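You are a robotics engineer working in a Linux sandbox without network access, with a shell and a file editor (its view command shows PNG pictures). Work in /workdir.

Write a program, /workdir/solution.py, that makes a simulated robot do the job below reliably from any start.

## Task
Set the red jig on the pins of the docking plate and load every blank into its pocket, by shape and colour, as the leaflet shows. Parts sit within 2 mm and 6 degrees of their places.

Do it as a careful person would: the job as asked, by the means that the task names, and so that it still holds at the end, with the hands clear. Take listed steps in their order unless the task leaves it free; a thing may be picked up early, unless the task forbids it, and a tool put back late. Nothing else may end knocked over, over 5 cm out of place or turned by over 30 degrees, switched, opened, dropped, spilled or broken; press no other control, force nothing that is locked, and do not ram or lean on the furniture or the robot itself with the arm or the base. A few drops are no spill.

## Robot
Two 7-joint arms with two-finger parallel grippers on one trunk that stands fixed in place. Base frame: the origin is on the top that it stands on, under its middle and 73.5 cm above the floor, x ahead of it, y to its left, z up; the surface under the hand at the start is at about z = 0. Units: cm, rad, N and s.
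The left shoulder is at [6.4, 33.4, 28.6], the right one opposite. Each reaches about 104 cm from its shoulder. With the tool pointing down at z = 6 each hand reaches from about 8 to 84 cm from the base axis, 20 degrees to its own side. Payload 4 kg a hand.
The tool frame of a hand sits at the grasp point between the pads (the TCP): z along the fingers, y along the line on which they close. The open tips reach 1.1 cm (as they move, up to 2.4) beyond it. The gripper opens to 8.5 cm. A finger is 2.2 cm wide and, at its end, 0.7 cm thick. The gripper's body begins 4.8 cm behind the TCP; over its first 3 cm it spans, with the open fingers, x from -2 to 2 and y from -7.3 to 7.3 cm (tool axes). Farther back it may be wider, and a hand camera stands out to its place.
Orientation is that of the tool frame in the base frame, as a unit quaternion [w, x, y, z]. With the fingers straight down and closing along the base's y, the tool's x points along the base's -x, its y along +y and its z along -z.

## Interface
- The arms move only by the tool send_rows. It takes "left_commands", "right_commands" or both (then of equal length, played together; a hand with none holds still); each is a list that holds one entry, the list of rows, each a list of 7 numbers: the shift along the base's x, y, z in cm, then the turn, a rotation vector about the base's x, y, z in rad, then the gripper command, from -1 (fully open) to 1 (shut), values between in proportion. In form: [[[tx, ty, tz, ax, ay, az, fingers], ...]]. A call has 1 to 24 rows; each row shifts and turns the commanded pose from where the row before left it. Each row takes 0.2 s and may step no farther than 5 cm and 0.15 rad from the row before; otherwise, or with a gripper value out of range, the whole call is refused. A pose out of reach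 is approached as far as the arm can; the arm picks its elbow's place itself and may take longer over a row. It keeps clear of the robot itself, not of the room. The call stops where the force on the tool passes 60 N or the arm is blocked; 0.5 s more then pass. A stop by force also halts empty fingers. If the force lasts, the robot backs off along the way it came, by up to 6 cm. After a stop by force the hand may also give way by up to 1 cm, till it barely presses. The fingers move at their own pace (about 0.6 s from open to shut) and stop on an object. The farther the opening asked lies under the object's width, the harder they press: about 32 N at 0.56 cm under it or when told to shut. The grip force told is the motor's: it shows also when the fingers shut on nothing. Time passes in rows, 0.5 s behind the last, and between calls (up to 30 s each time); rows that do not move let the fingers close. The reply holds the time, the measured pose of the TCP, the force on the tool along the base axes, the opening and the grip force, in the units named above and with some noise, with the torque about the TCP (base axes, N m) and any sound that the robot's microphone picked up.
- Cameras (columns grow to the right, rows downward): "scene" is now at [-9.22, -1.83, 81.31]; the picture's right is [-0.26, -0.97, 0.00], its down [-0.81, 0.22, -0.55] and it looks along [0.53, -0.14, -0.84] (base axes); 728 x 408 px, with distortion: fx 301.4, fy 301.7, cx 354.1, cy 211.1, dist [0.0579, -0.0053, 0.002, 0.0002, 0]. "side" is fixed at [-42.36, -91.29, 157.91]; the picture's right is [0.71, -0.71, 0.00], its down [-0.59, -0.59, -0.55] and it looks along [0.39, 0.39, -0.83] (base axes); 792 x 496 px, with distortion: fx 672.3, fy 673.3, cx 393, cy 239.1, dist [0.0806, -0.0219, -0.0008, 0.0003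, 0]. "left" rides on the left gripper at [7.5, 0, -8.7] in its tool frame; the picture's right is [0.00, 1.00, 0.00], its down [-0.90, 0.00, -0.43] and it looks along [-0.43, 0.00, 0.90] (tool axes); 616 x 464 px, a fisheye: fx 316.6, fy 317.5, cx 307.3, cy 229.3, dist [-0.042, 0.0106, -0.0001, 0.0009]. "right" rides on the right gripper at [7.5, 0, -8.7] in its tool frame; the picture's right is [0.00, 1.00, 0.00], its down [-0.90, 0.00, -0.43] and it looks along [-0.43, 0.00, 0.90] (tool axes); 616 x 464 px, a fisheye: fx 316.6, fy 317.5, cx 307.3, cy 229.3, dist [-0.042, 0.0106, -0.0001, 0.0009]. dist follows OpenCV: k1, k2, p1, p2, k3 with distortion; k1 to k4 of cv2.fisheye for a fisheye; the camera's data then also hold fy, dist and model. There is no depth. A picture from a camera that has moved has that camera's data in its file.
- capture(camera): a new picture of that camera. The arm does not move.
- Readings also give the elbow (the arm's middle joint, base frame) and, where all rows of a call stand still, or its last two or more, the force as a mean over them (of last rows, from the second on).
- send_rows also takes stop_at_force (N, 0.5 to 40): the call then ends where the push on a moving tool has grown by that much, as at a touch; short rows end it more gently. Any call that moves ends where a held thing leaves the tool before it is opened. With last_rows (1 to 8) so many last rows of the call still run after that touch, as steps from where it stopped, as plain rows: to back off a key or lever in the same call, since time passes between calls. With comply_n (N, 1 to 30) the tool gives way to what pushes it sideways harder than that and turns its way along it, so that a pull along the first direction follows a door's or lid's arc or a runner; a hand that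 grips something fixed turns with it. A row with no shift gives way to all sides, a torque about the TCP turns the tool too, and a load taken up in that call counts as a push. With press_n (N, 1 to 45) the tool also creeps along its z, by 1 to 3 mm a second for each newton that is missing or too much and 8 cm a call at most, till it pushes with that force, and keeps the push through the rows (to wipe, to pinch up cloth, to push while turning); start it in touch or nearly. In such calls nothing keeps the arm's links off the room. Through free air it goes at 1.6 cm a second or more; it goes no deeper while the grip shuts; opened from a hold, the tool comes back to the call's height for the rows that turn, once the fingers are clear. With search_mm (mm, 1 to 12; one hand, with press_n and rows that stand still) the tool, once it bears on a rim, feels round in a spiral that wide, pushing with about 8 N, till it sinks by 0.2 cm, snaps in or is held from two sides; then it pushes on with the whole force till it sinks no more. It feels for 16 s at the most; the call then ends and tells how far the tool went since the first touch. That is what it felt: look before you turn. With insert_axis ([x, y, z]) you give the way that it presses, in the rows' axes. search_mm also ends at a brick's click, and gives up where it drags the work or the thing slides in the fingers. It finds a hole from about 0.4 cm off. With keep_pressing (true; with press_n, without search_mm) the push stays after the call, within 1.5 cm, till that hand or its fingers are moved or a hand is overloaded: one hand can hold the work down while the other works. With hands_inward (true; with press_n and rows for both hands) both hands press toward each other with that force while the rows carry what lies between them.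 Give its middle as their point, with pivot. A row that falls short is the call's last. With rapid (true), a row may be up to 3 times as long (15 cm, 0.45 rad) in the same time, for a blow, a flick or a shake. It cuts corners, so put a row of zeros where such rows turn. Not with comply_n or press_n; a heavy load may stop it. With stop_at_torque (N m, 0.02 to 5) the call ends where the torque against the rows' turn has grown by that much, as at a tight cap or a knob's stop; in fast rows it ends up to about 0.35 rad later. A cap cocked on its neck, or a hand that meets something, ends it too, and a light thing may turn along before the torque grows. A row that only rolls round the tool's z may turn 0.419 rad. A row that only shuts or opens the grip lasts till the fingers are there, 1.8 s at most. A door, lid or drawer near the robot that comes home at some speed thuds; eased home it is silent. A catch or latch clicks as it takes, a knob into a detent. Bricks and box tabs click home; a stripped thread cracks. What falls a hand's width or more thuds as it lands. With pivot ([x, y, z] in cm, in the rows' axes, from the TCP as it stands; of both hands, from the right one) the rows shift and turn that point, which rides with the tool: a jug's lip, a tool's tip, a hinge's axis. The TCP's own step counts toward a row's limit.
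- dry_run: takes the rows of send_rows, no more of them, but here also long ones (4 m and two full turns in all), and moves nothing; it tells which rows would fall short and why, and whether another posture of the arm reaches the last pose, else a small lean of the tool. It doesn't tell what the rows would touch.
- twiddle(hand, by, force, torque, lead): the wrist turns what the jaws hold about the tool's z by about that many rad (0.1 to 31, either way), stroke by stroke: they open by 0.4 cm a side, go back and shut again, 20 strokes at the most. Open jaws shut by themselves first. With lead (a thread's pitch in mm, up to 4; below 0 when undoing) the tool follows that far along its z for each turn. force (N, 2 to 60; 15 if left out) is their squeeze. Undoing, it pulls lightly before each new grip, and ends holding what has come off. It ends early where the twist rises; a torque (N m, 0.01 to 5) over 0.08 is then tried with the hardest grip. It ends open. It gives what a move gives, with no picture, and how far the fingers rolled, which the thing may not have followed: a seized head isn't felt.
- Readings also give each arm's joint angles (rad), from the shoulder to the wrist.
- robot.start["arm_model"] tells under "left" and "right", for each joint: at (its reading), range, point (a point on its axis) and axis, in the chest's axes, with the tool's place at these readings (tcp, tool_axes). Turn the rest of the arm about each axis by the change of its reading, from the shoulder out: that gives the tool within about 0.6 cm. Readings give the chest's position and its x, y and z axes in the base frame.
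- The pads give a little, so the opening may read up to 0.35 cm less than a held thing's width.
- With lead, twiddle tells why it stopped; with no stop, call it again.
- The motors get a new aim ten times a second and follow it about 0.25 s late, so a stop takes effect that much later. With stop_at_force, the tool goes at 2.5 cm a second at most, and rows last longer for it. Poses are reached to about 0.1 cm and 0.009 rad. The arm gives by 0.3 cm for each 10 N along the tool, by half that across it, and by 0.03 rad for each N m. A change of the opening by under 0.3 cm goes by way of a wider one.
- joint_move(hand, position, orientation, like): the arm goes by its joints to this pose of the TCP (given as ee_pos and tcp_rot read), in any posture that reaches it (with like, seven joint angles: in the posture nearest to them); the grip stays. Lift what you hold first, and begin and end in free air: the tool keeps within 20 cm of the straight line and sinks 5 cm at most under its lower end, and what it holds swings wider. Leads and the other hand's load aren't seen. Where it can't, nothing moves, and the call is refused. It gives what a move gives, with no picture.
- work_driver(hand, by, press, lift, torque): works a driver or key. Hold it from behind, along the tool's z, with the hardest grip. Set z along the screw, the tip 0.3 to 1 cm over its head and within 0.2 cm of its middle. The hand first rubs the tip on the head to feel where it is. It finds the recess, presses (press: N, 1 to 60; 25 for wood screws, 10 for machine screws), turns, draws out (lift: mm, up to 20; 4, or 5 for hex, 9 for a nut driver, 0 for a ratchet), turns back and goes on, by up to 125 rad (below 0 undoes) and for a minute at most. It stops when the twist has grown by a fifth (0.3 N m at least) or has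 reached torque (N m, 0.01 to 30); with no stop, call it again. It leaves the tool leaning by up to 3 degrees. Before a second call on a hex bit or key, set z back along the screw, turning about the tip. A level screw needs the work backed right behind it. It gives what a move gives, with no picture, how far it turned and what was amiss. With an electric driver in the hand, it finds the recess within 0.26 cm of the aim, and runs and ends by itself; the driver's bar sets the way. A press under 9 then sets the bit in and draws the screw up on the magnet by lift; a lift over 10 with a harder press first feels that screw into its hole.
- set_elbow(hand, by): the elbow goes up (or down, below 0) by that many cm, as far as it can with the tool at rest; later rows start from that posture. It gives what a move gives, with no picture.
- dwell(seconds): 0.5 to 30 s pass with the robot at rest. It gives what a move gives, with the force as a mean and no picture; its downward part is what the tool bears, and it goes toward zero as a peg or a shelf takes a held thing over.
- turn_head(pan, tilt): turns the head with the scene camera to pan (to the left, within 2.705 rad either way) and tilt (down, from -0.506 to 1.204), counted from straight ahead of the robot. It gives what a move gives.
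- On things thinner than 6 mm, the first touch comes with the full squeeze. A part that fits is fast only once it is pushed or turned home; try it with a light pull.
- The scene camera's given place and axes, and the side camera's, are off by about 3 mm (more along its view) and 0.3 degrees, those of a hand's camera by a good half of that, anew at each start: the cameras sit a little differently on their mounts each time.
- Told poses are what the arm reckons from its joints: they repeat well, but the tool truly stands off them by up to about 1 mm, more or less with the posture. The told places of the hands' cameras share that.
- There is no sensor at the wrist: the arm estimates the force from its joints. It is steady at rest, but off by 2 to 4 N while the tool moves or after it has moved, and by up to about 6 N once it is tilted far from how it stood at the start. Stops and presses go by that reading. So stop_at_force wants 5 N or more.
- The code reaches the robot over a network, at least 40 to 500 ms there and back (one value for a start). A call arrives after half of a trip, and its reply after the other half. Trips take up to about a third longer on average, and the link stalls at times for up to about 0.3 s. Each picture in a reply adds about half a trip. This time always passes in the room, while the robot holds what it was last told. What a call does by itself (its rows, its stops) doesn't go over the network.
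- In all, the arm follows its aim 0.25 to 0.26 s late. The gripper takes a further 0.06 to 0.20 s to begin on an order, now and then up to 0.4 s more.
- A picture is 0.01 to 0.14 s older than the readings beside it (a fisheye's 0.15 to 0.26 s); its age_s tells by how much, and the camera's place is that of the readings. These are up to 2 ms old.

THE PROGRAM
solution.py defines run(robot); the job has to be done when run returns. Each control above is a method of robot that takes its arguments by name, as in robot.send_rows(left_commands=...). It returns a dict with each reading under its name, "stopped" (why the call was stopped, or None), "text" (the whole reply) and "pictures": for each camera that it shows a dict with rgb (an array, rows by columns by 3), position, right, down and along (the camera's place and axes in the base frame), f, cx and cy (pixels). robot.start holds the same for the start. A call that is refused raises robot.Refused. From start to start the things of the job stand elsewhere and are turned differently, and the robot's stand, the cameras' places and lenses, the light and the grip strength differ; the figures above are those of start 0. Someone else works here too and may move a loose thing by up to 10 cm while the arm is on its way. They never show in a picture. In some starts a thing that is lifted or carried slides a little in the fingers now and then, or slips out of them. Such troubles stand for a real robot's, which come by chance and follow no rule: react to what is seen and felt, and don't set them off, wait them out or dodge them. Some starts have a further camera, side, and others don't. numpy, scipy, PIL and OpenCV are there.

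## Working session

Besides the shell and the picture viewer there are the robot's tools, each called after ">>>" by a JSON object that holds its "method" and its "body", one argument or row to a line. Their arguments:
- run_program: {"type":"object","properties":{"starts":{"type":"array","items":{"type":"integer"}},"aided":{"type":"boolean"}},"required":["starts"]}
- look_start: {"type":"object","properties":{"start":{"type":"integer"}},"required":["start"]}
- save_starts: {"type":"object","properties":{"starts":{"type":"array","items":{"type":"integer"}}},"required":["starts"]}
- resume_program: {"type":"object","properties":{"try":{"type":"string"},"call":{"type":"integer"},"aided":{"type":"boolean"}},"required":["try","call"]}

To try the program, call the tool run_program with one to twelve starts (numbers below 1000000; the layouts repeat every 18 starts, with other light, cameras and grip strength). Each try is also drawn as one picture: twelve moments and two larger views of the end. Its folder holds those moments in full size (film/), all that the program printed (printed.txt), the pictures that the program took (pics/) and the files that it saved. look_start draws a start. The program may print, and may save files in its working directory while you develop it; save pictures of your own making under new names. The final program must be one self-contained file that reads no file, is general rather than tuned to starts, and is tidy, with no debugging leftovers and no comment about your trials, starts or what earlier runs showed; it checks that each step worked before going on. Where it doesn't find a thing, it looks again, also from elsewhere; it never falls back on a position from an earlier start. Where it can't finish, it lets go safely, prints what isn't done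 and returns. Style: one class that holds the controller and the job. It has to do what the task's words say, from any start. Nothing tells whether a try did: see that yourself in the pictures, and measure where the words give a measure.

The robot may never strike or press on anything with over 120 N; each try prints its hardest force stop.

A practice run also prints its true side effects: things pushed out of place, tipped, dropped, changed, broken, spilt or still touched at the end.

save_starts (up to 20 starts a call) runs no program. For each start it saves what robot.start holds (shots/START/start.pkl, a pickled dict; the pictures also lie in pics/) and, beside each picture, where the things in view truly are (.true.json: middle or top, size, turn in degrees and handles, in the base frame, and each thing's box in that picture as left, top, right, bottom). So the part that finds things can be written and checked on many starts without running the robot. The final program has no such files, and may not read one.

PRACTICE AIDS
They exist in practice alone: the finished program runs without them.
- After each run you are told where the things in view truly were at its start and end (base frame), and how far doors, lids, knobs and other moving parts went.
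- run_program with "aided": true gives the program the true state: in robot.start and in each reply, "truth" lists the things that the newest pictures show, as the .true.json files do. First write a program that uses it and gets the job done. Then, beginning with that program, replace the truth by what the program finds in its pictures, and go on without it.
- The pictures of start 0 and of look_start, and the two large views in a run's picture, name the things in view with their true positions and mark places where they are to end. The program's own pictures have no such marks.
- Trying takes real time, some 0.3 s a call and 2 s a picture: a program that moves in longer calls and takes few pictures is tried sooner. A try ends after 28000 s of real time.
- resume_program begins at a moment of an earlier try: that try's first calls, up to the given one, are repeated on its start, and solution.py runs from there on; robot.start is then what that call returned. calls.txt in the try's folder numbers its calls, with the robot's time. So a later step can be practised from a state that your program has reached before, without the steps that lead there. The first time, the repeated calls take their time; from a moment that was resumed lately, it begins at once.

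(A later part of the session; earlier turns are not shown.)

```bash
cd /workdir && ls -la . src dev runs && cat dev/build.sh && cat src/a_model.py src/b_geom.py
```

```text
.:
total 36
drwxr-xr-x  8 agent agent 4096 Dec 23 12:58 .
drwxr-xr-x 22 root  root  4096 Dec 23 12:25 ..
drwxr-xr-x  3 agent agent 4096 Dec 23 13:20 dev
drwxr-xr-x  2 agent agent 4096 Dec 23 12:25 pics
drwxr-xr-x  8 agent agent 4096 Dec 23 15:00 runs
drwxr-xr-x 30 agent agent 4096 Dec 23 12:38 shots
-rw-r--r--  1 agent agent 3327 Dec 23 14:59 solution.py
drwxr-xr-x  2 agent agent 4096 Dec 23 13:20 src
drwxr-xr-x  3 agent agent 4096 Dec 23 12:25 start0

dev:
total 9848
drwxr-xr-x 3 agent agent    4096 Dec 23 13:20 .
drwxr-xr-x 8 agent agent    4096 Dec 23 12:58 ..
-rw-r--r-- 1 agent agent    1609 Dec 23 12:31 base.py
-rwxr-xr-x 1 agent agent     191 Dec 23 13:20 build.sh
-rw-r--r-- 1 agent agent    2287 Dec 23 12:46 cam.py
-rw-r--r-- 1 agent agent    4073 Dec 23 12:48 fit0.py
-rw-r--r-- 1 agent agent     608 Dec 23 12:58 lib.py
-rw-r--r-- 1 agent agent     682 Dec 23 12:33 mont.py
-rw-r--r-- 1 agent agent 3042029 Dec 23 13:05 s1.png
-rw-r--r-- 1 agent agent 3605717 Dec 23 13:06 s2.png
-rw-r--r-- 1 agent agent 3373618 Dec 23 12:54 s3.png
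-rw-r--r-- 1 agent agent     598 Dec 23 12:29 sheet.py
drwxr-xr-x 2 agent agent    4096 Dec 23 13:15 src_old
-rw-r--r-- 1 agent agent     944 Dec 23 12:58 t1.py
-rw-r--r-- 1 agent agent    2476 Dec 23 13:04 t2.py
-rw-r--r-- 1 agent agent    5023 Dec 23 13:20 z_dev.py

runs:
total 40
drwxr-xr-x 8 agent agent  4096 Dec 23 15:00 .
drwxr-xr-x 8 agent agent  4096 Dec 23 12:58 ..
drwxr-xr-x 4 agent agent  4096 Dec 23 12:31 002_start0
drwxr-xr-x 4 agent agent  4096 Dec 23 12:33 003_start0
drwxr-xr-x 4 agent agent  4096 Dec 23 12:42 005_start16
drwxr-xr-x 4 agent agent  4096 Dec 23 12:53 006_start0
drwxr-xr-x 4 agent agent 12288 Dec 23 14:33 007_start0
drwxr-xr-x 4 agent agent  4096 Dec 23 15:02 008_start0

src:
total 80
drwxr-xr-x 2 agent agent  4096 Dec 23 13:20 .
drwxr-xr-x 8 agent agent  4096 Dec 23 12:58 ..
-rw-r--r-- 1 agent agent  3528 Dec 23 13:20 a_model.py
-rw-r--r-- 1 agent agent  8532 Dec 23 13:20 b_geom.py
-rw-r--r-- 1 agent agent 11946 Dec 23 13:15 c_vision.py
-rw-r--r-- 1 agent agent  5749 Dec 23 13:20 d_blanks.py
-rw-r--r-- 1 agent agent 35540 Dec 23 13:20 e_job.py
#!/bin/bash
cd /workdir
cat src/[a-y]_*.py > solution.py
[ "$1" = final ] || cat dev/z_dev.py >> solution.py
python -c "import ast;ast.parse(open('solution.py').read())" && wc -l solution.py
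"""Set the red jig on the docking plate's pins and load the blanks as the leaflet shows.

Lengths are in cm and angles in rad, in the base frame. A pose is (x, y, z, yaw, roll, pitch).
A thing's pose is that of the middle of its top face. A hand's pose is that of the point between
its fingertips, with z up the fingers, y along their closing line and the camera on the -x side.
"""
from functools import lru_cache
from itertools import islice, product
from types import SimpleNamespace

import cv2
import numpy as np
from scipy.spatial.transform import Rotation

PI = np.pi


def regular(corners, radius):
    angles = np.arange(corners) * 2 * PI / corners
    return radius * np.column_stack([np.cos(angles), np.sin(angles)])


def rectangle(half_x, half_y):
    return np.array([(-half_x, -half_y), (half_x, -half_y), (half_x, half_y), (-half_x, half_y)])


# Shapes: the outline, how often it repeats in a full turn, and grips as (turn, width, x, cost).
NAME = SimpleNamespace(
    outline=np.array([(-1.9, -1.3), (1.9, -1.3), (1.9, 0.4), (1.0, 1.3), (-1.9, 1.3)]), repeats=1,
    grips=[(0, 2.6, 0, 0), (PI, 2.6, 0, 0), (PI / 2, 3.8, 0, 1.5), (-PI / 2, 3.8, 0, 1.5)])
HEXAGON = SimpleNamespace(outline=regular(6, 1.6), repeats=6, grips=[(k * PI / 3, 2.8, 0, 0) for k in range(6)])
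ROUND = SimpleNamespace(outline=regular(24, 1.405), repeats=24, grips=[(k * PI / 6, 2.8, 0, 0) for k in range(12)])
SHIELD = SimpleNamespace(
    outline=np.array([(-1.8, -1.3), (0.1, -1.3), (1.1, -0.8), (1.8, 0), (1.1, 0.8), (0.1, 1.3), (-1.8, 1.3)]),
    repeats=1, grips=[(0, 2.6, -0.5, 0), (PI, 2.6, -0.5, 0), (PI / 2, 3.6, 0, 8), (-PI / 2, 3.6, 0, 8)])
JIG = SimpleNamespace(outline=rectangle(12.2, 10.5), repeats=1, grips=[(0, 1.8, 0, 0), (PI, 1.8, 0, 0)])
BLANKS = {"white": NAME, "blue": HEXAGON, "yellow": HEXAGON, "gold": ROUND, "black": ROUND, "beech": SHIELD}
SHAPES = {**BLANKS, "jig": JIG}

# The leaflet's loading steps in their order: (colour, x, y, turn) in the jig, FRONT at the lower right.
POCKETS = [
    ("white", -8.7, 8.2, 0), ("white", -2.9, 8.2, 0), ("white", 2.9, 8.2, PI), ("white", 8.7, 8.2, PI),
    ("blue", -8.7, 3.6, 0), ("yellow", -2.9, 3.6, 0), ("yellow", 2.9, 3.6, 0), ("blue", 8.7, 3.6, 0),
    ("gold", -8.7, -3.6, 0), ("black", -2.9, -3.6, 0), ("gold", 2.9, -3.6, 0), ("black", 8.7, -3.6, 0),
    ("beech", -8.78, -8.2, PI), ("beech", -2.82, -8.2, 0), ("beech", 2.98, -8.2, 0),
]
BLANK_HEIGHT, JIG_HEIGHT, POCKET_DEPTH, POCKET_RIM = 1.4, 1.0, 0.6, 0.165
HANDLE, HANDLE_HEIGHT = rectangle(4.0, 0.9), 2.4
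PLATE, PLATE_HEIGHT = rectangle(14.0, 12.0), 0.8
PINS, PIN_HEIGHT = (-11.0, 11.0), 1.5
BENCH_FRONT, BENCH_BACK, BENCH_SIDE = 47.0, 39.5, 62.0  # the free bench top, from the plate's middle
SHEET_HALF_WIDTH, SHEET_LENGTH, SHEET_SLOPE, SHEET_FOOT = 21.0, 29.7, PI / 3, 0.8
SHEET_PICTURES = [(-5, 19.3), (5, 18.8), (15, 18.9), (-15, 6.0), (-5, 5.9), (5, 7.1), (15, 6.5)]

SHOULDERS = {"left": np.array([6.4, 33.4, 28.6]), "right": np.array([6.4, -33.4, 28.6])}
UPPER_ARM, FOREARM = 42.1, 31.4
TIP, WRIST, FULL_OPENING = 2.37, 33.4, 8.5  # the TCP and the wrist from the fingertips

TILTS = (0.0, 0.17, -0.17, 0.35, -0.35, 0.52, -0.52, 0.78, -0.78)
LIFT = 2.2  # how high things are carried
STANDOFF, JIG_STANDOFF = 4.4, 11.0  # how far back a hand looks before it grips
GRIP_PLAY, RELEASE_PLAY = 1.2, 0.7  # how much wider than a thing the fingers open
BLANK_GRIP_LEVELS = ((-0.7, 0.0), (-0.45, 2.0), (-1.05, 0.5))  # fingertips from the top face, and cost
JIG_GRIP_LEVELS = ((0.45, 0.0),)
ATTEMPTS = 7


# ---------------------------------------------------------------- geometry

def wrap(angle, period=2 * PI):
    return (angle + period / 2) % period - period / 2


def pose_of(x, y, z, yaw=0.0, roll=0.0, pitch=0.0):
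    return np.array([x, y, z, yaw, roll, pitch], float)


def raised(pose, height):
    return pose + pose_of(0, 0, height)


def axes_of(pose):
    """The axes (columns) of one pose or of many."""
    return Rotation.from_euler("ZXY", pose[..., 3:]).as_matrix()


def pose_from(place, axes):
    return np.concatenate([place, Rotation.from_matrix(axes).as_euler("ZXY")], axis=-1)


def combined(outer, inner):
    """Poses that are given in the frame of another pose, in the frame round that one."""
    axes = axes_of(outer)
    return pose_from(outer[..., :3] + (axes @ inner[..., :3, None])[..., 0], axes @ axes_of(inner))


def inverse(pose):
    return pose_from(-pose[:3] @ axes_of(pose), axes_of(pose).T)


def apart(first, second):
    """The distance and the angle between two poses."""
    turn = Rotation.from_matrix(axes_of(first).T @ axes_of(second))
    return np.linalg.norm(first[:3] - second[:3]), turn.magnitude()


def placed(points, pose):
    """Points of a thing (rows of x, y and perhaps z) in the base frame, at one pose or at many."""
    points = np.atleast_2d(np.asarray(points, float))
    return points @ axes_of(pose)[..., :points.shape[-1]].swapaxes(-1, -2) + pose[..., None, :3]


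def seen_from(pose, points):
    """Base frame points in the level frame of a thing."""
    cos, sin = np.cos(pose[3]), np.sin(pose[3])
    return (np.asarray(points)[..., :3] - pose[:3]) @ np.array([[cos, -sin, 0], [sin, cos, 0], [0, 0, 1]])


def between(path, stride, twist):
    """Poses along a path, from its first one on, at most a stride and a twist apart."""
    poses = [path[0]]
    for start, end in zip(path, path[1:]):
        turn = np.linalg.norm((end - start)[3:])
        count = int(max(np.linalg.norm((end - start)[:3]) / stride, turn / twist)) + 1
        poses += list(np.linspace(start, end, count + 1)[1:])
    return np.array(poses)


def outline(polygon, step, z=0.0, grow=0.0):
    """Points along a polygon's sides, as rows of x, y, z and the outward normal's x, y, z."""
    rows = []
    for start, end in zip(polygon, np.roll(polygon, -1, axis=0)):
        length = np.linalg.norm(end - start)
        along = (end - start) / length
        normal = np.array([along[1], -along[0]])
        count = max(1, round(length / step))
        for share in (np.arange(count) + 0.5) / count:
            rows.append([*(start + share * length * along + grow * normal), z, *normal, 0.0])
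    return np.array(rows)


def prism(polygon, top, bottom):
    return np.array([(x, y, z) for x, y in polygon for z in (top, bottom)])


def polygon_gap(polygon, points):
    """How far points lie outside a convex polygon; below zero inside."""
    sides = np.roll(polygon, -1, axis=0) - polygon
    normals = sides[:, ::-1] * [1, -1] / np.linalg.norm(sides, axis=1, keepdims=True)
    return (points[..., :2] @ normals.T - (polygon * normals).sum(axis=1)).max(axis=-1)


def blank_edges(polygon, step=0.2):
    return np.vstack([outline(polygon, step), outline(polygon, 1.5 * step, -BLANK_HEIGHT)])


@lru_cache
def jig_edges(step):
    """The borders of the jig's red face, with normals that point into the red."""
    parts = [outline(JIG.outline, step) * [1, 1, 1, -1, -1, 1]]
    for colour, x, y, turn in POCKETS:
        rim = outline(SHAPES[colour].outline, 0.1, grow=POCKET_RIM)
        rim = rim[np.linspace(0, len(rim), round(11 / step), endpoint=False).astype(int)]
        parts.append(rim * np.cos(turn) + [x, y, 0, 0, 0, 0])
    return np.vstack(parts)


@lru_cache
def skin_of(kind):
    """Points on the underside and the rim of a thing."""
    if kind != "jig":
        return outline(SHAPES[kind].outline, 0.8, -BLANK_HEIGHT)[:, :3]
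    return np.array(list(product(np.linspace(-12.2, 12.2, 17), np.linspace(-10.5, 10.5, 15), [-JIG_HEIGHT])))


def body_of(kind, pose):
    """The corners of what stands out of a thing: a whole blank, or the jig's handle."""
    if kind == "jig":
        return placed(prism(HANDLE, HANDLE_HEIGHT, 0.0), pose)
    return placed(prism(SHAPES[kind].outline, 0.0, -BLANK_HEIGHT), pose)


def sheet_points(across, up):
    """Points on the leaflet's face, from the table under the middle of its foot."""
    across, up = np.broadcast_arrays(across, up)
    return np.stack([across, up * np.cos(SHEET_SLOPE), SHEET_FOOT + up * np.sin(SHEET_SLOPE)], axis=-1)


def sheet_gap(leaflet, points):
    """How far points lie from the leaflet and the room under it."""
    x, y, z = np.moveaxis(seen_from(leaflet, points), -1, 0)
    _, back, top = sheet_points(0.0, SHEET_LENGTH)
    before = np.maximum((z - SHEET_FOOT) * np.cos(SHEET_SLOPE) - y * np.sin(SHEET_SLOPE), -y)
    return np.max([np.abs(x) - SHEET_HALF_WIDTH, before, y - back, z - top], axis=0)


def tip_rise(opening):
    """How far the fingertips draw back as the fingers open."""
    return 0.027 * max(opening - 1.5, 0) ** 2 - 0.03


def finger_sections(opening, play=0.0):
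    """Cross-sections of one finger and its links in the hand's frame, from the tip up."""
    tip, inner = tip_rise(opening), (opening + play) / 2
    sections = [(tip, 1.1, inner, inner + 0.75), (tip + 0.65, 1.1, inner, inner + 0.75),
                (tip + 0.7, 1.1, inner, inner + 1.4), (tip + 3.9, 1.1, inner, inner + 1.45),
                (tip + 4.6, 1.4, inner, inner + 3.1), (7.2, 2.0, 0.0, max(5.8, inner + 3.1)), (9.7, 2.0, 0.0, 7.0)]
    return np.array([[(x, y, z) for x in (-half, 0, half) for y in (near, far)]
                     for z, half, near, far in sections])


@lru_cache
def hand_points(opening, play=0.0):
    """Points on the skin of the fingers, the hand, its cameras and the wrist, in the hand's frame."""
    sections = finger_sections(opening, play)
    finger = np.vstack([sections, (sections[2:-1] + sections[3:]) / 2]).reshape(-1, 3)
    body = [(x, y, z) for x, y in regular(8, 4.0) for z in (11.4, 14.4, 18.4, 23.4, 28.4, WRIST)]
    for xs, half_width, zs in (((-6.2, -8.0, -9.7), 1.6, (10.4, 13.9)), ((5.9,), 1.7, (10.4, 14.4)),
                               ((-4.5, -7.6), 4.4, (16.4, 18.9))):
        body += list(product(xs, (-half_width, 0, half_width), zs))
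    return np.vstack([finger, finger * [1, -1, 1], body])


@lru_cache
def grips_of(kind):
    """All grips on a thing: the hand's poses in its frame, widths, costs, and which are alike by symmetry."""
    shape, holds, widths, costs, styles = SHAPES[kind], [], [], [], []
    levels = JIG_GRIP_LEVELS if kind == "jig" else BLANK_GRIP_LEVELS
    for (turn, width, x, cost), tilt, (level, extra) in product(shape.grips, TILTS, levels):
        back = 0.75 * np.sin(2 * tilt)
        height = level + 1.1 * abs(np.sin(tilt)) - tip_rise(width)
        holds.append(pose_of(x - back * np.cos(turn), -back * np.sin(turn), height, turn, 0, tilt))
        widths.append(width)
        costs.append(cost + extra + 6 * abs(tilt) + 3 * max(-tilt, 0))
        styles.append((tilt, level, turn if shape.repeats == 1 else 0))
    alike = (np.array(styles)[:, None] == np.array(styles)).all(axis=2)
    return np.array(holds), widths, np.array(costs), alike


def arm_state(hand, poses):
    """For hand poses, with the elbow up: the last joint's angle, and how far the arm is from its limits."""
    axes = axes_of(poses)
    reach = poses[..., :3] + WRIST * axes[..., 2] - SHOULDERS[hand]
    length, way = np.linalg.norm(reach, axis=-1), np.arctan2(reach[..., 1], reach[..., 0])
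    spread = (length ** 2 + FOREARM ** 2 - UPPER_ARM ** 2) / (2 * length * FOREARM)
    slope = np.arcsin(reach[..., 2] / length) - np.arccos(np.clip(spread, -1, 1))
    forearm = np.stack([np.cos(slope) * np.cos(way), np.cos(slope) * np.sin(way), np.sin(slope)], axis=-1)
    x, y, z = np.moveaxis((forearm[..., None, :] @ axes)[..., 0, :], -1, 0)
    roll = np.arctan2(y, -x)
    slack = [(length - 24.8) / 4, (70.5 - length) / 6, (1.95 - np.arccos(-z)) / 0.3, (2.9 - np.abs(roll)) / 0.4]
    return roll, np.min(slack, axis=0)


def rows_along(poses, opening):
    """Rows of send_rows that lead from the first of these hand poses through the others."""
    axes = axes_of(poses)
    shifts = np.diff(poses[:, :3] + TIP * axes[..., 2], axis=0)
    turns = Rotation.from_matrix(axes[1:] @ axes[:-1].swapaxes(1, 2)).as_rotvec()
    return np.column_stack([shifts, turns, np.full(len(turns), 1 - 2 * opening / FULL_OPENING)]).tolist()
```

```bash
cd /workdir && cat src/c_vision.py src/d_blanks.py
```

```text
# ---------------------------------------------------------------- pictures

def make_view(picture):
    left, _, right = np.linalg.svd(np.array([picture["right"], picture["down"], picture["along"]]))
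    rgb = np.asarray(picture["rgb"], np.float32)
    view = SimpleNamespace(
        rgb=rgb, place=np.array(picture["position"], float), axes=left @ right,
        focus=np.array([picture["f"], picture.get("fy", picture["f"])]),
        centre=np.array([picture["cx"], picture["cy"]]), dist=picture.get("dist", np.zeros(5)),
        fisheye=picture.get("model") == "fisheye", free=np.zeros(rgb.shape[:2], np.uint8))
    view.free[3:-3, 3:-3] = 1
    if view.fisheye:
        rows, columns = np.indices(view.free.shape)
        view.free[np.hypot(columns - view.centre[0], rows - view.centre[1]) > 0.99 * view.focus[0]] = 0
    return view


def changed(view, **fields):
    return SimpleNamespace(**{**vars(view), **fields})


def remounted(view, mount):
    """The view of a camera that is shifted and turned a little on its mount."""
    return changed(view, place=view.place + mount[:3] @ view.axes,
                   axes=Rotation.from_rotvec(mount[3:]).as_matrix().T @ view.axes)


def project(view, points):
    local = (np.asarray(points) - view.place) @ view.axes.T
    k = view.dist
    if view.fisheye:
        radius = np.hypot(local[..., 0], local[..., 1]) + 1e-9
        angle = np.arctan2(radius, local[..., 2])
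        bent = angle * np.polyval([k[3], k[2], k[1], k[0], 1], np.minimum(angle, 1.5) ** 2)
        return local[..., :2] * (bent / radius)[..., None] * view.focus + view.centre
    depth = np.maximum(local[..., 2], 1e-3)
    x, y = local[..., 0] / depth, local[..., 1] / depth
    square = x * x + y * y
    bend = np.polyval([k[4], k[1], k[0], 1], np.minimum(square, 4))
    return np.stack([x * bend + 2 * k[2] * x * y + k[3] * (square + 2 * x * x),
                     y * bend + 2 * k[3] * x * y + k[2] * (square + 2 * y * y)], -1) * view.focus + view.centre


def sample(image, pixels, how=cv2.INTER_LINEAR):
    grid = np.clip(pixels, -9, 9999).astype(np.float32)
    values = cv2.remap(image, grid.reshape(grid.shape[0], -1, 2), None, how)
    return values.reshape(grid.shape[:-1] + image.shape[2:])


def in_sight(view, points):
    return sample(view.free, project(view, points), cv2.INTER_NEAREST) > 0


def without(view, bodies, margin=2):
    """The view with what convex bodies hide masked out."""
    hidden = np.zeros_like(view.free)
    for body in bodies:
        hull = cv2.convexHull(np.clip(project(view, body), -2000, 2000).round().astype(np.int32))
        cv2.fillConvexPoly(hidden, hull, 1)
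    hidden = cv2.dilate(hidden, np.ones((2 * margin + 1, 2 * margin + 1), np.uint8))
    return changed(view, free=view.free * (1 - hidden))


def level_grid(centre, half, step):
    count = int(np.ceil(half / step))
    x, y = np.meshgrid(*2 * [np.arange(-count, count + 1) * step])
    return np.stack([x, y, 0 * x], axis=-1) + centre[:3]


def redness(rgb):
    return (rgb[..., 0] - np.maximum(rgb[..., 1], rgb[..., 2])) / (rgb[..., 0] + 20)


def edge_maps(view, grid, bins):
    """How sharp an edge crosses each point of a level grid (0 to 1), for each way it may face."""
    pixels = project(view, grid)
    free = sample(view.free, pixels, cv2.INTER_NEAREST)
    patch = cv2.GaussianBlur(sample(view.rgb, pixels), (0, 0), 0.7)
    dy, dx = np.gradient(patch, axis=(0, 1))
    xx, xy, yy = (dx * dx).sum(axis=2), (dx * dy).sum(axis=2), (dy * dy).sum(axis=2)
    maps = np.empty((bins,) + free.shape, np.float32)
    for index in range(bins):
        cos, sin = float(np.cos(index * PI / bins)), float(np.sin(index * PI / bins))
        square = np.maximum(cos * cos * xx + 2 * cos * sin * xy + sin * sin * yy, 0)
        across, along = np.sqrt(square), np.sqrt(np.maximum(xx + yy - square, 0))
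        shift = np.array([round(3 * sin), round(3 * cos)])
        beside = np.minimum(np.roll(across, shift, (0, 1)), np.roll(across, -shift, (0, 1)))
        sharp = np.maximum(across - 0.7 * beside - 1.2 * along, 0)
        maps[index] = free * sharp / (sharp + 5)
    return maps


def facing_edges(view, edges, pose, grow=0.0):
    """Points and normals of a thing's edges in the base frame, and which of them the camera sees."""
    axes = axes_of(pose)
    normals = edges[:, 3:] @ axes.T
    points = edges[:, :3] @ axes.T + pose[:3] + grow * normals * (edges[:, 2:3] >= 0)
    towards = view.place - points
    facing = (towards * normals).sum(axis=1) / np.linalg.norm(towards, axis=1)
    return points, normals, (edges[:, 2] >= 0) | (facing > 0.12)


def search_edges(view, maps, centre, step, edges, yaws, reach):
    """The pose near a centre at which a thing's edges lie best on the edge maps, and its score."""
    bins, middle = len(maps), maps.shape[1] // 2
    span = np.broadcast_to(np.round(np.asarray(reach) / step).astype(int), 2)
    windows = np.lib.stride_tricks.sliding_window_view(maps, 2 * span[::-1] + 1, axis=(1, 2))
    best = (-1.0, None)
    for yaw in yaws:
        points, normals, seen = facing_edges(view, edges, pose_of(*centre[:3], yaw))
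        rays = points[seen] - view.place
        flat = view.place + rays * (centre[2] - view.place[2]) / rays[:, 2:]
        cells = np.round((flat - centre[:3])[:, :2] / step).astype(int) + middle - span
        cells = np.clip(cells, 0, np.array(windows.shape[2:0:-1]) - 1)
        ways = np.round(np.arctan2(normals[seen, 1], normals[seen, 0]) * bins / PI).astype(int) % bins
        scores = windows[ways, cells[:, 1], cells[:, 0]].mean(axis=0)
        row, column = np.unravel_index(scores.argmax(), scores.shape)
        if scores[row, column] > best[0]:
            x, y = centre[:2] + (np.array([column, row]) - span) * step
            best = (float(scores[row, column]), pose_of(x, y, centre[2], yaw))
    return best


def edge_offsets(view, pixels, normals, reach, into_red):
    """How far along its normal the nearest clear edge lies from each pixel, and its weight."""
    steps = np.arange(-reach - 1, reach + 1.01, 0.25)
    line = pixels[:, None] + steps[:, None] * normals[:, None]
    beside = normals[:, None, ::-1] * [-1, 1]
    profile = sum(sample(view.rgb, line + side * beside, cv2.INTER_CUBIC) for side in (-1, 0, 1)) / 3
    slope = (profile[:, 6:] - profile[:, :-6]) / 1.5
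    slope = slope[..., 0] - slope[..., 1] if into_red else np.linalg.norm(slope, axis=2)
    steps = steps[4:-4]
    before, here, after = slope[:, :-2], slope[:, 1:-1], slope[:, 2:]
    peaks = np.where((here >= before) & (here > after), here, 0)
    chosen = np.arange(len(pixels)), (peaks / (1 + (steps / reach) ** 2)).argmax(axis=1)
    bend = np.minimum(before[chosen] - 2 * here[chosen] + after[chosen], -1e-6)
    offsets = steps[chosen[1]] + 0.25 * np.clip((before[chosen] - after[chosen]) / (2 * bend), -0.5, 0.5)
    strength = np.maximum(peaks[chosen] - 2, 0)
    return offsets, strength / (strength + 6)


def fit_edges(views, edges, pose, freedom, reaches, into_red=False, mount_freedom=0.0):
    """Refine a pose, and the camera's mount, till the thing's edges lie on those in the views.

    The freedoms are the expected errors of the first guess; the outline may also look a little
    too large or small. The result holds the pose, the mount's correction, and the count and the
    share of the visible edge points that were met.
    """
    spread = np.concatenate([freedom, [0.04], np.broadcast_to(mount_freedom, 6)])
    loose = np.flatnonzero(spread)
    first = np.concatenate([pose, np.zeros(7)])
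    state = first.copy()

    def pixels_at(view, values, slide=0.0):
        points, normals, _ = facing_edges(view, edges, values[:6], values[6])
        return project(remounted(view, values[7:]), points + slide * np.cross([0, 0, 1], normals))

    for reach in reaches:
        slopes, offsets, weights = [], [], []
        for view in views:
            pixels = pixels_at(view, state)
            normals = (pixels_at(view, state, 0.01) - pixels)[:, ::-1] * [-1, 1]
            normals /= np.linalg.norm(normals, axis=1, keepdims=True) + 1e-12
            seen = facing_edges(view, edges, state[:6])[2] & (sample(view.free, pixels, cv2.INTER_NEAREST) > 0)
            if seen.any():
                found = edge_offsets(view, pixels[seen], normals[seen], reach, into_red)
                offsets.append(found[0])
                weights.append(found[1])
                moved = [pixels_at(view, state + 1e-4 * np.eye(13)[index]) for index in loose]
                slopes.append(((np.array(moved) - pixels) * normals).sum(axis=2).T[seen] / 1e-4)
        if not slopes:
            return SimpleNamespace(pose=first[:6], mount=first[7:], count=0, share=0.0)
        slopes, offsets, weights = np.vstack(slopes), np.concatenate(offsets), np.concatenate(weights)
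        change, prior = np.zeros(len(loose)), spread[loose] ** -2.0
        for _ in range(6):
            robust = weights / (1 + ((offsets - slopes @ change) / max(0.7, reach / 2)) ** 2) ** 2
            change = np.linalg.solve(slopes.T @ (slopes * robust[:, None]) + np.diag(prior),
                                     slopes.T @ (robust * offsets) + prior * (first - state)[loose])
        state[loose] += change
    met = (np.abs(offsets - slopes @ change) < 0.9) & (weights > 0.25)
    return SimpleNamespace(pose=state[:6], mount=state[7:], count=int(met.sum()), share=float(met.mean()))


def spot_plate(view, centre, reach):
    """The docking plate's rough pose within reach of a centre, and how well it matches."""
    centre = np.array([*centre[:2], PLATE_HEIGHT])
    maps = edge_maps(view, level_grid(centre, reach + 19, 0.3), 12)
    maps = np.array([cv2.dilate(layer, np.ones((2, 2), np.uint8)) for layer in maps])
    return search_edges(view, maps, centre, 0.3, outline(PLATE, 1.0), np.radians(np.arange(-134, -45, 2)), reach)


def spot_jig(view, centre, reach):
    """The jig's rough pose within reach of a centre, and how well it matches."""
    step = float(np.clip(np.linalg.norm(view.place - centre[:3]) / view.focus[0], 0.2, 0.3))
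    maps = edge_maps(view, level_grid(centre, reach + 17, step), 12)
    maps = np.array([cv2.dilate(layer, np.ones((2, 2), np.uint8)) for layer in maps])
    return search_edges(view, maps, centre, step, jig_edges(0.8), np.radians(np.arange(0, 360, 2)), reach)


def spot_leaflet(view, plate):
    """The leaflet's pose behind the plate, by its red pictures and white margins, and the match."""
    red = [(x + dx, y + dy) for x, y in SHEET_PICTURES for dx in (-2.8, 0, 2.8) for dy in (-2, 0, 2)]
    white = [(x, y) for x in (-20, -10, 0, 10, 20) for y in (1, 3, 6, 9, 12, 16, 19, 22)]
    white += [(x, y) for x in (-15, -5, 5, 15) for y in (0.8, 14.2)]
    around = [(x, -1.2) for x in range(-20, 21, 4)] + [(x, y) for x in (-22.2, 22.2) for y in (1, 4, 7)]
    points = sheet_points(*np.array(red + white + around, float).T)
    tint = np.minimum(redness(view.rgb) - np.median(redness(view.rgb)), 0.25) / 0.25
    light = view.rgb.min(axis=2) / 255
    best = (-1.0, placed([(0, 22)], plate)[0].tolist()[:2] + [plate[3]])
    for half, step, turns in ((24, 1.0, np.arange(-20, 21, 4)), (1.5, 0.25, np.arange(-3, 3.1, 0.5))):
        x, y, yaw = best[1]
        shifts = level_grid(np.array([x, y, 0]), half, step).reshape(-1, 1, 3)
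        for turn in yaw + np.radians(turns):
            pixels = project(view, placed(points, pose_of(0, 0, 0, turn)) + shifts)
            tints, lights = sample(tint, pixels), sample(light, pixels)
            sheet = slice(len(red), len(red) + len(white))
            scores = (tints[:, :len(red)].mean(axis=1) - np.abs(tints[:, sheet]).mean(axis=1)
                      + lights[:, sheet].mean(axis=1) - lights[:, sheet.stop:].mean(axis=1))
            if scores.max() > best[0]:
                best = (float(scores.max()), [*shifts[scores.argmax(), 0, :2], turn])
    return best[0], pose_of(*best[1][:2], 0, best[1][2])


def blank_spots(view, height):
    """Places on a level at which edges close round something of a blank's size, best first."""
    above = view.place[2] - height
    step = float(np.clip(1.3 * above / view.focus[0], 0.12, 0.25))
    grid = level_grid(np.array([*view.place[:2], height]), min(1.7 * above + 3, 90), step)
    seen = np.argwhere(in_sight(view, grid[::8, ::8])) * 8
    if not len(seen):
        return []
    grid = grid[seen[:, 0].min():seen[:, 0].max() + 1, seen[:, 1].min():seen[:, 1].max() + 1]
    maps, votes = edge_maps(view, grid, 8), []
    size = int(np.ceil(2.3 / step))
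    for index in range(16):
        way = np.array([np.cos(index * PI / 8), np.sin(index * PI / 8)])
        kernel = np.zeros((2 * size + 1, 2 * size + 1), np.uint8)
        for radius, aside in product(np.arange(1.2, 2.05, step / 2), np.arange(-0.4, 0.41, step / 2)):
            column, row = np.round((radius * way + aside * way[::-1] * [-1, 1]) / step).astype(int) + size
            kernel[row, column] = 1
        votes.append(cv2.dilate(maps[index % 8], kernel))
    votes = cv2.GaussianBlur(np.mean(votes, axis=0), (0, 0), 0.25 / step)
    peaks = (votes == cv2.dilate(votes, np.ones((2 * size + 1, 2 * size + 1), np.uint8))) & (votes > 0.25)
    return list(grid[peaks][np.argsort(-votes[peaks])])


def blank_colours(view, polygon, pose):
    """What a blank's top, its whole body and the ground round it look like."""
    inside = np.vstack([outline(polygon, 0.3)[:, :2] * share for share in (0.2, 0.5, 0.8)])
    points, _, seen = facing_edges(view, outline(polygon, 0.2, -0.6, -0.05), pose)
    top = sample(view.rgb, project(view, placed(inside, pose)))
    body = np.vstack([top, sample(view.rgb, project(view, np.vstack([points[seen], pose[:3]])))])
    ring = pose[:3] + np.column_stack([regular(32, 3.0), np.full(32, -0.8)])
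    ground = sample(view.rgb, project(view, ring[in_sight(view, ring) | (np.arange(32) == 0)]))
    return top, body, ground


def colour_doubts(top, body, ground, on_table=True):
    """For each kind of blank, how much the colours speak against it (0 to 1)."""
    def doubt(value, sure, never):
        return float(np.clip((value - sure) / (never - sure), 0, 1))

    tinted = np.ptp(ground, axis=1) > 0.25 * (ground.max(axis=1) + 20)
    clutter = doubt(tinted.mean(), 0.25, 0.55) * on_table
    ground = np.median(ground, axis=0)
    cast = np.clip((ground + 15) / (ground.mean() + 15), 0.85, 1.15)
    top, body = (top + 15) / cast, (body + 15) / cast
    warmth = np.log(body[:, :2].mean(axis=1) / body[:, 2])
    warm, cold = np.percentile(warmth, 85), -np.percentile(warmth, 15)
    light = np.log(np.median(top.mean(axis=1)) / (ground.mean() + 15))
    dark = np.log(np.percentile(body.mean(axis=1), 8) / (ground.mean() + 15))
    middle = np.median(top, axis=0)
    red = max(doubt(np.log(middle[0] / middle[1]), 0.45, 0.7), clutter)
    return {
        "white": max(doubt(abs(np.median(warmth)), 0.12, 0.3), doubt(light, 0.05, -0.3), red),
        "blue": max(doubt(cold, 0.3, 0.1), red),
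        "yellow": max(doubt(warm, 0.4, 0.12), red),
        "gold": max(doubt(warm, 0.4, 0.12), red),
        "black": max(doubt(max(warm, cold), 0.2, 0.4), doubt(dark, -0.5, -0.1), red),
        "beech": max(doubt(warm, 0.2, 0.05), doubt(np.median(warmth), 0.55, 0.85), doubt(light, -0.2, -0.7), red),
    }


def pixel_size(view, point):
    """How much of a level face at a point one pixel covers."""
    return np.linalg.norm(view.place - point) ** 1.5 / (view.place[2] - point[2]) ** 0.5 / view.focus[0]


def turns_of(shape):
    return np.arange(0, 2 * PI / shape.repeats - 1e-6, PI / 30 if shape is not ROUND else PI)


def identify_blank(view, spot, reach=0.7):
    """The blank that best explains the picture at a spot: its kind, pose and score."""
    pixel = pixel_size(view, spot)
    step = float(np.clip(pixel, 0.05, 0.2))
    maps = edge_maps(view, level_grid(spot, reach + 5, step), 18)
    matches = []
    for shape in (NAME, HEXAGON, ROUND, SHIELD):
        edges = blank_edges(shape.outline)
        score, pose = search_edges(view, maps, spot, step, edges, turns_of(shape), reach)
        fit = fit_edges([view], edges, pose, [0.2, 0.2, 0, 0.1 * (shape is not ROUND), 0, 0], (2, 1.5))
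        doubts = colour_doubts(*blank_colours(view, shape.outline, fit.pose))
        matches += [SimpleNamespace(kind=kind, pose=fit.pose, pixel=pixel, match=score, share=fit.share, doubt=doubts[kind],
                                    score=(score + fit.share) / 2 - 0.5 * doubts[kind])
                    for kind in BLANKS if BLANKS[kind] is shape]
    best = max(matches, key=lambda match: match.score)
    best.matches = matches
    return best


def trace_blank(views, kind, near):
    """A blank of a known kind near a place, at any height and lean, from several views; or None."""
    shape, best = SHAPES[kind], None
    for height in (1.4, 2.0, 2.6, 3.2, 3.9):
        centre = np.array([*near[:2], height])
        maps = np.mean([edge_maps(view, level_grid(centre, 13, 0.12), 12) for view in views], axis=0)
        maps = np.array([cv2.dilate(layer, np.ones((3, 3), np.uint8)) for layer in maps])
        pose = search_edges(views[0], maps, centre, 0.12, outline(shape.outline, 0.3), turns_of(shape), 9)[1]
        fit = fit_edges(views, blank_edges(shape.outline), pose, [0.3, 0.3, 0.3, 0.1 * (shape is not ROUND), 0.2, 0.2], (8, 6, 4, 3, 2))
        doubt = np.median([colour_doubts(*blank_colours(view, shape.outline, fit.pose), False)[kind] for view in views])
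        score = fit.share * min(fit.count / 80, 1) - 0.5 * doubt
        if score > (best.score if best else 0.4):
            best = SimpleNamespace(kind=kind, pose=fit.pose, score=score, pixel=0.0)
    return best
```

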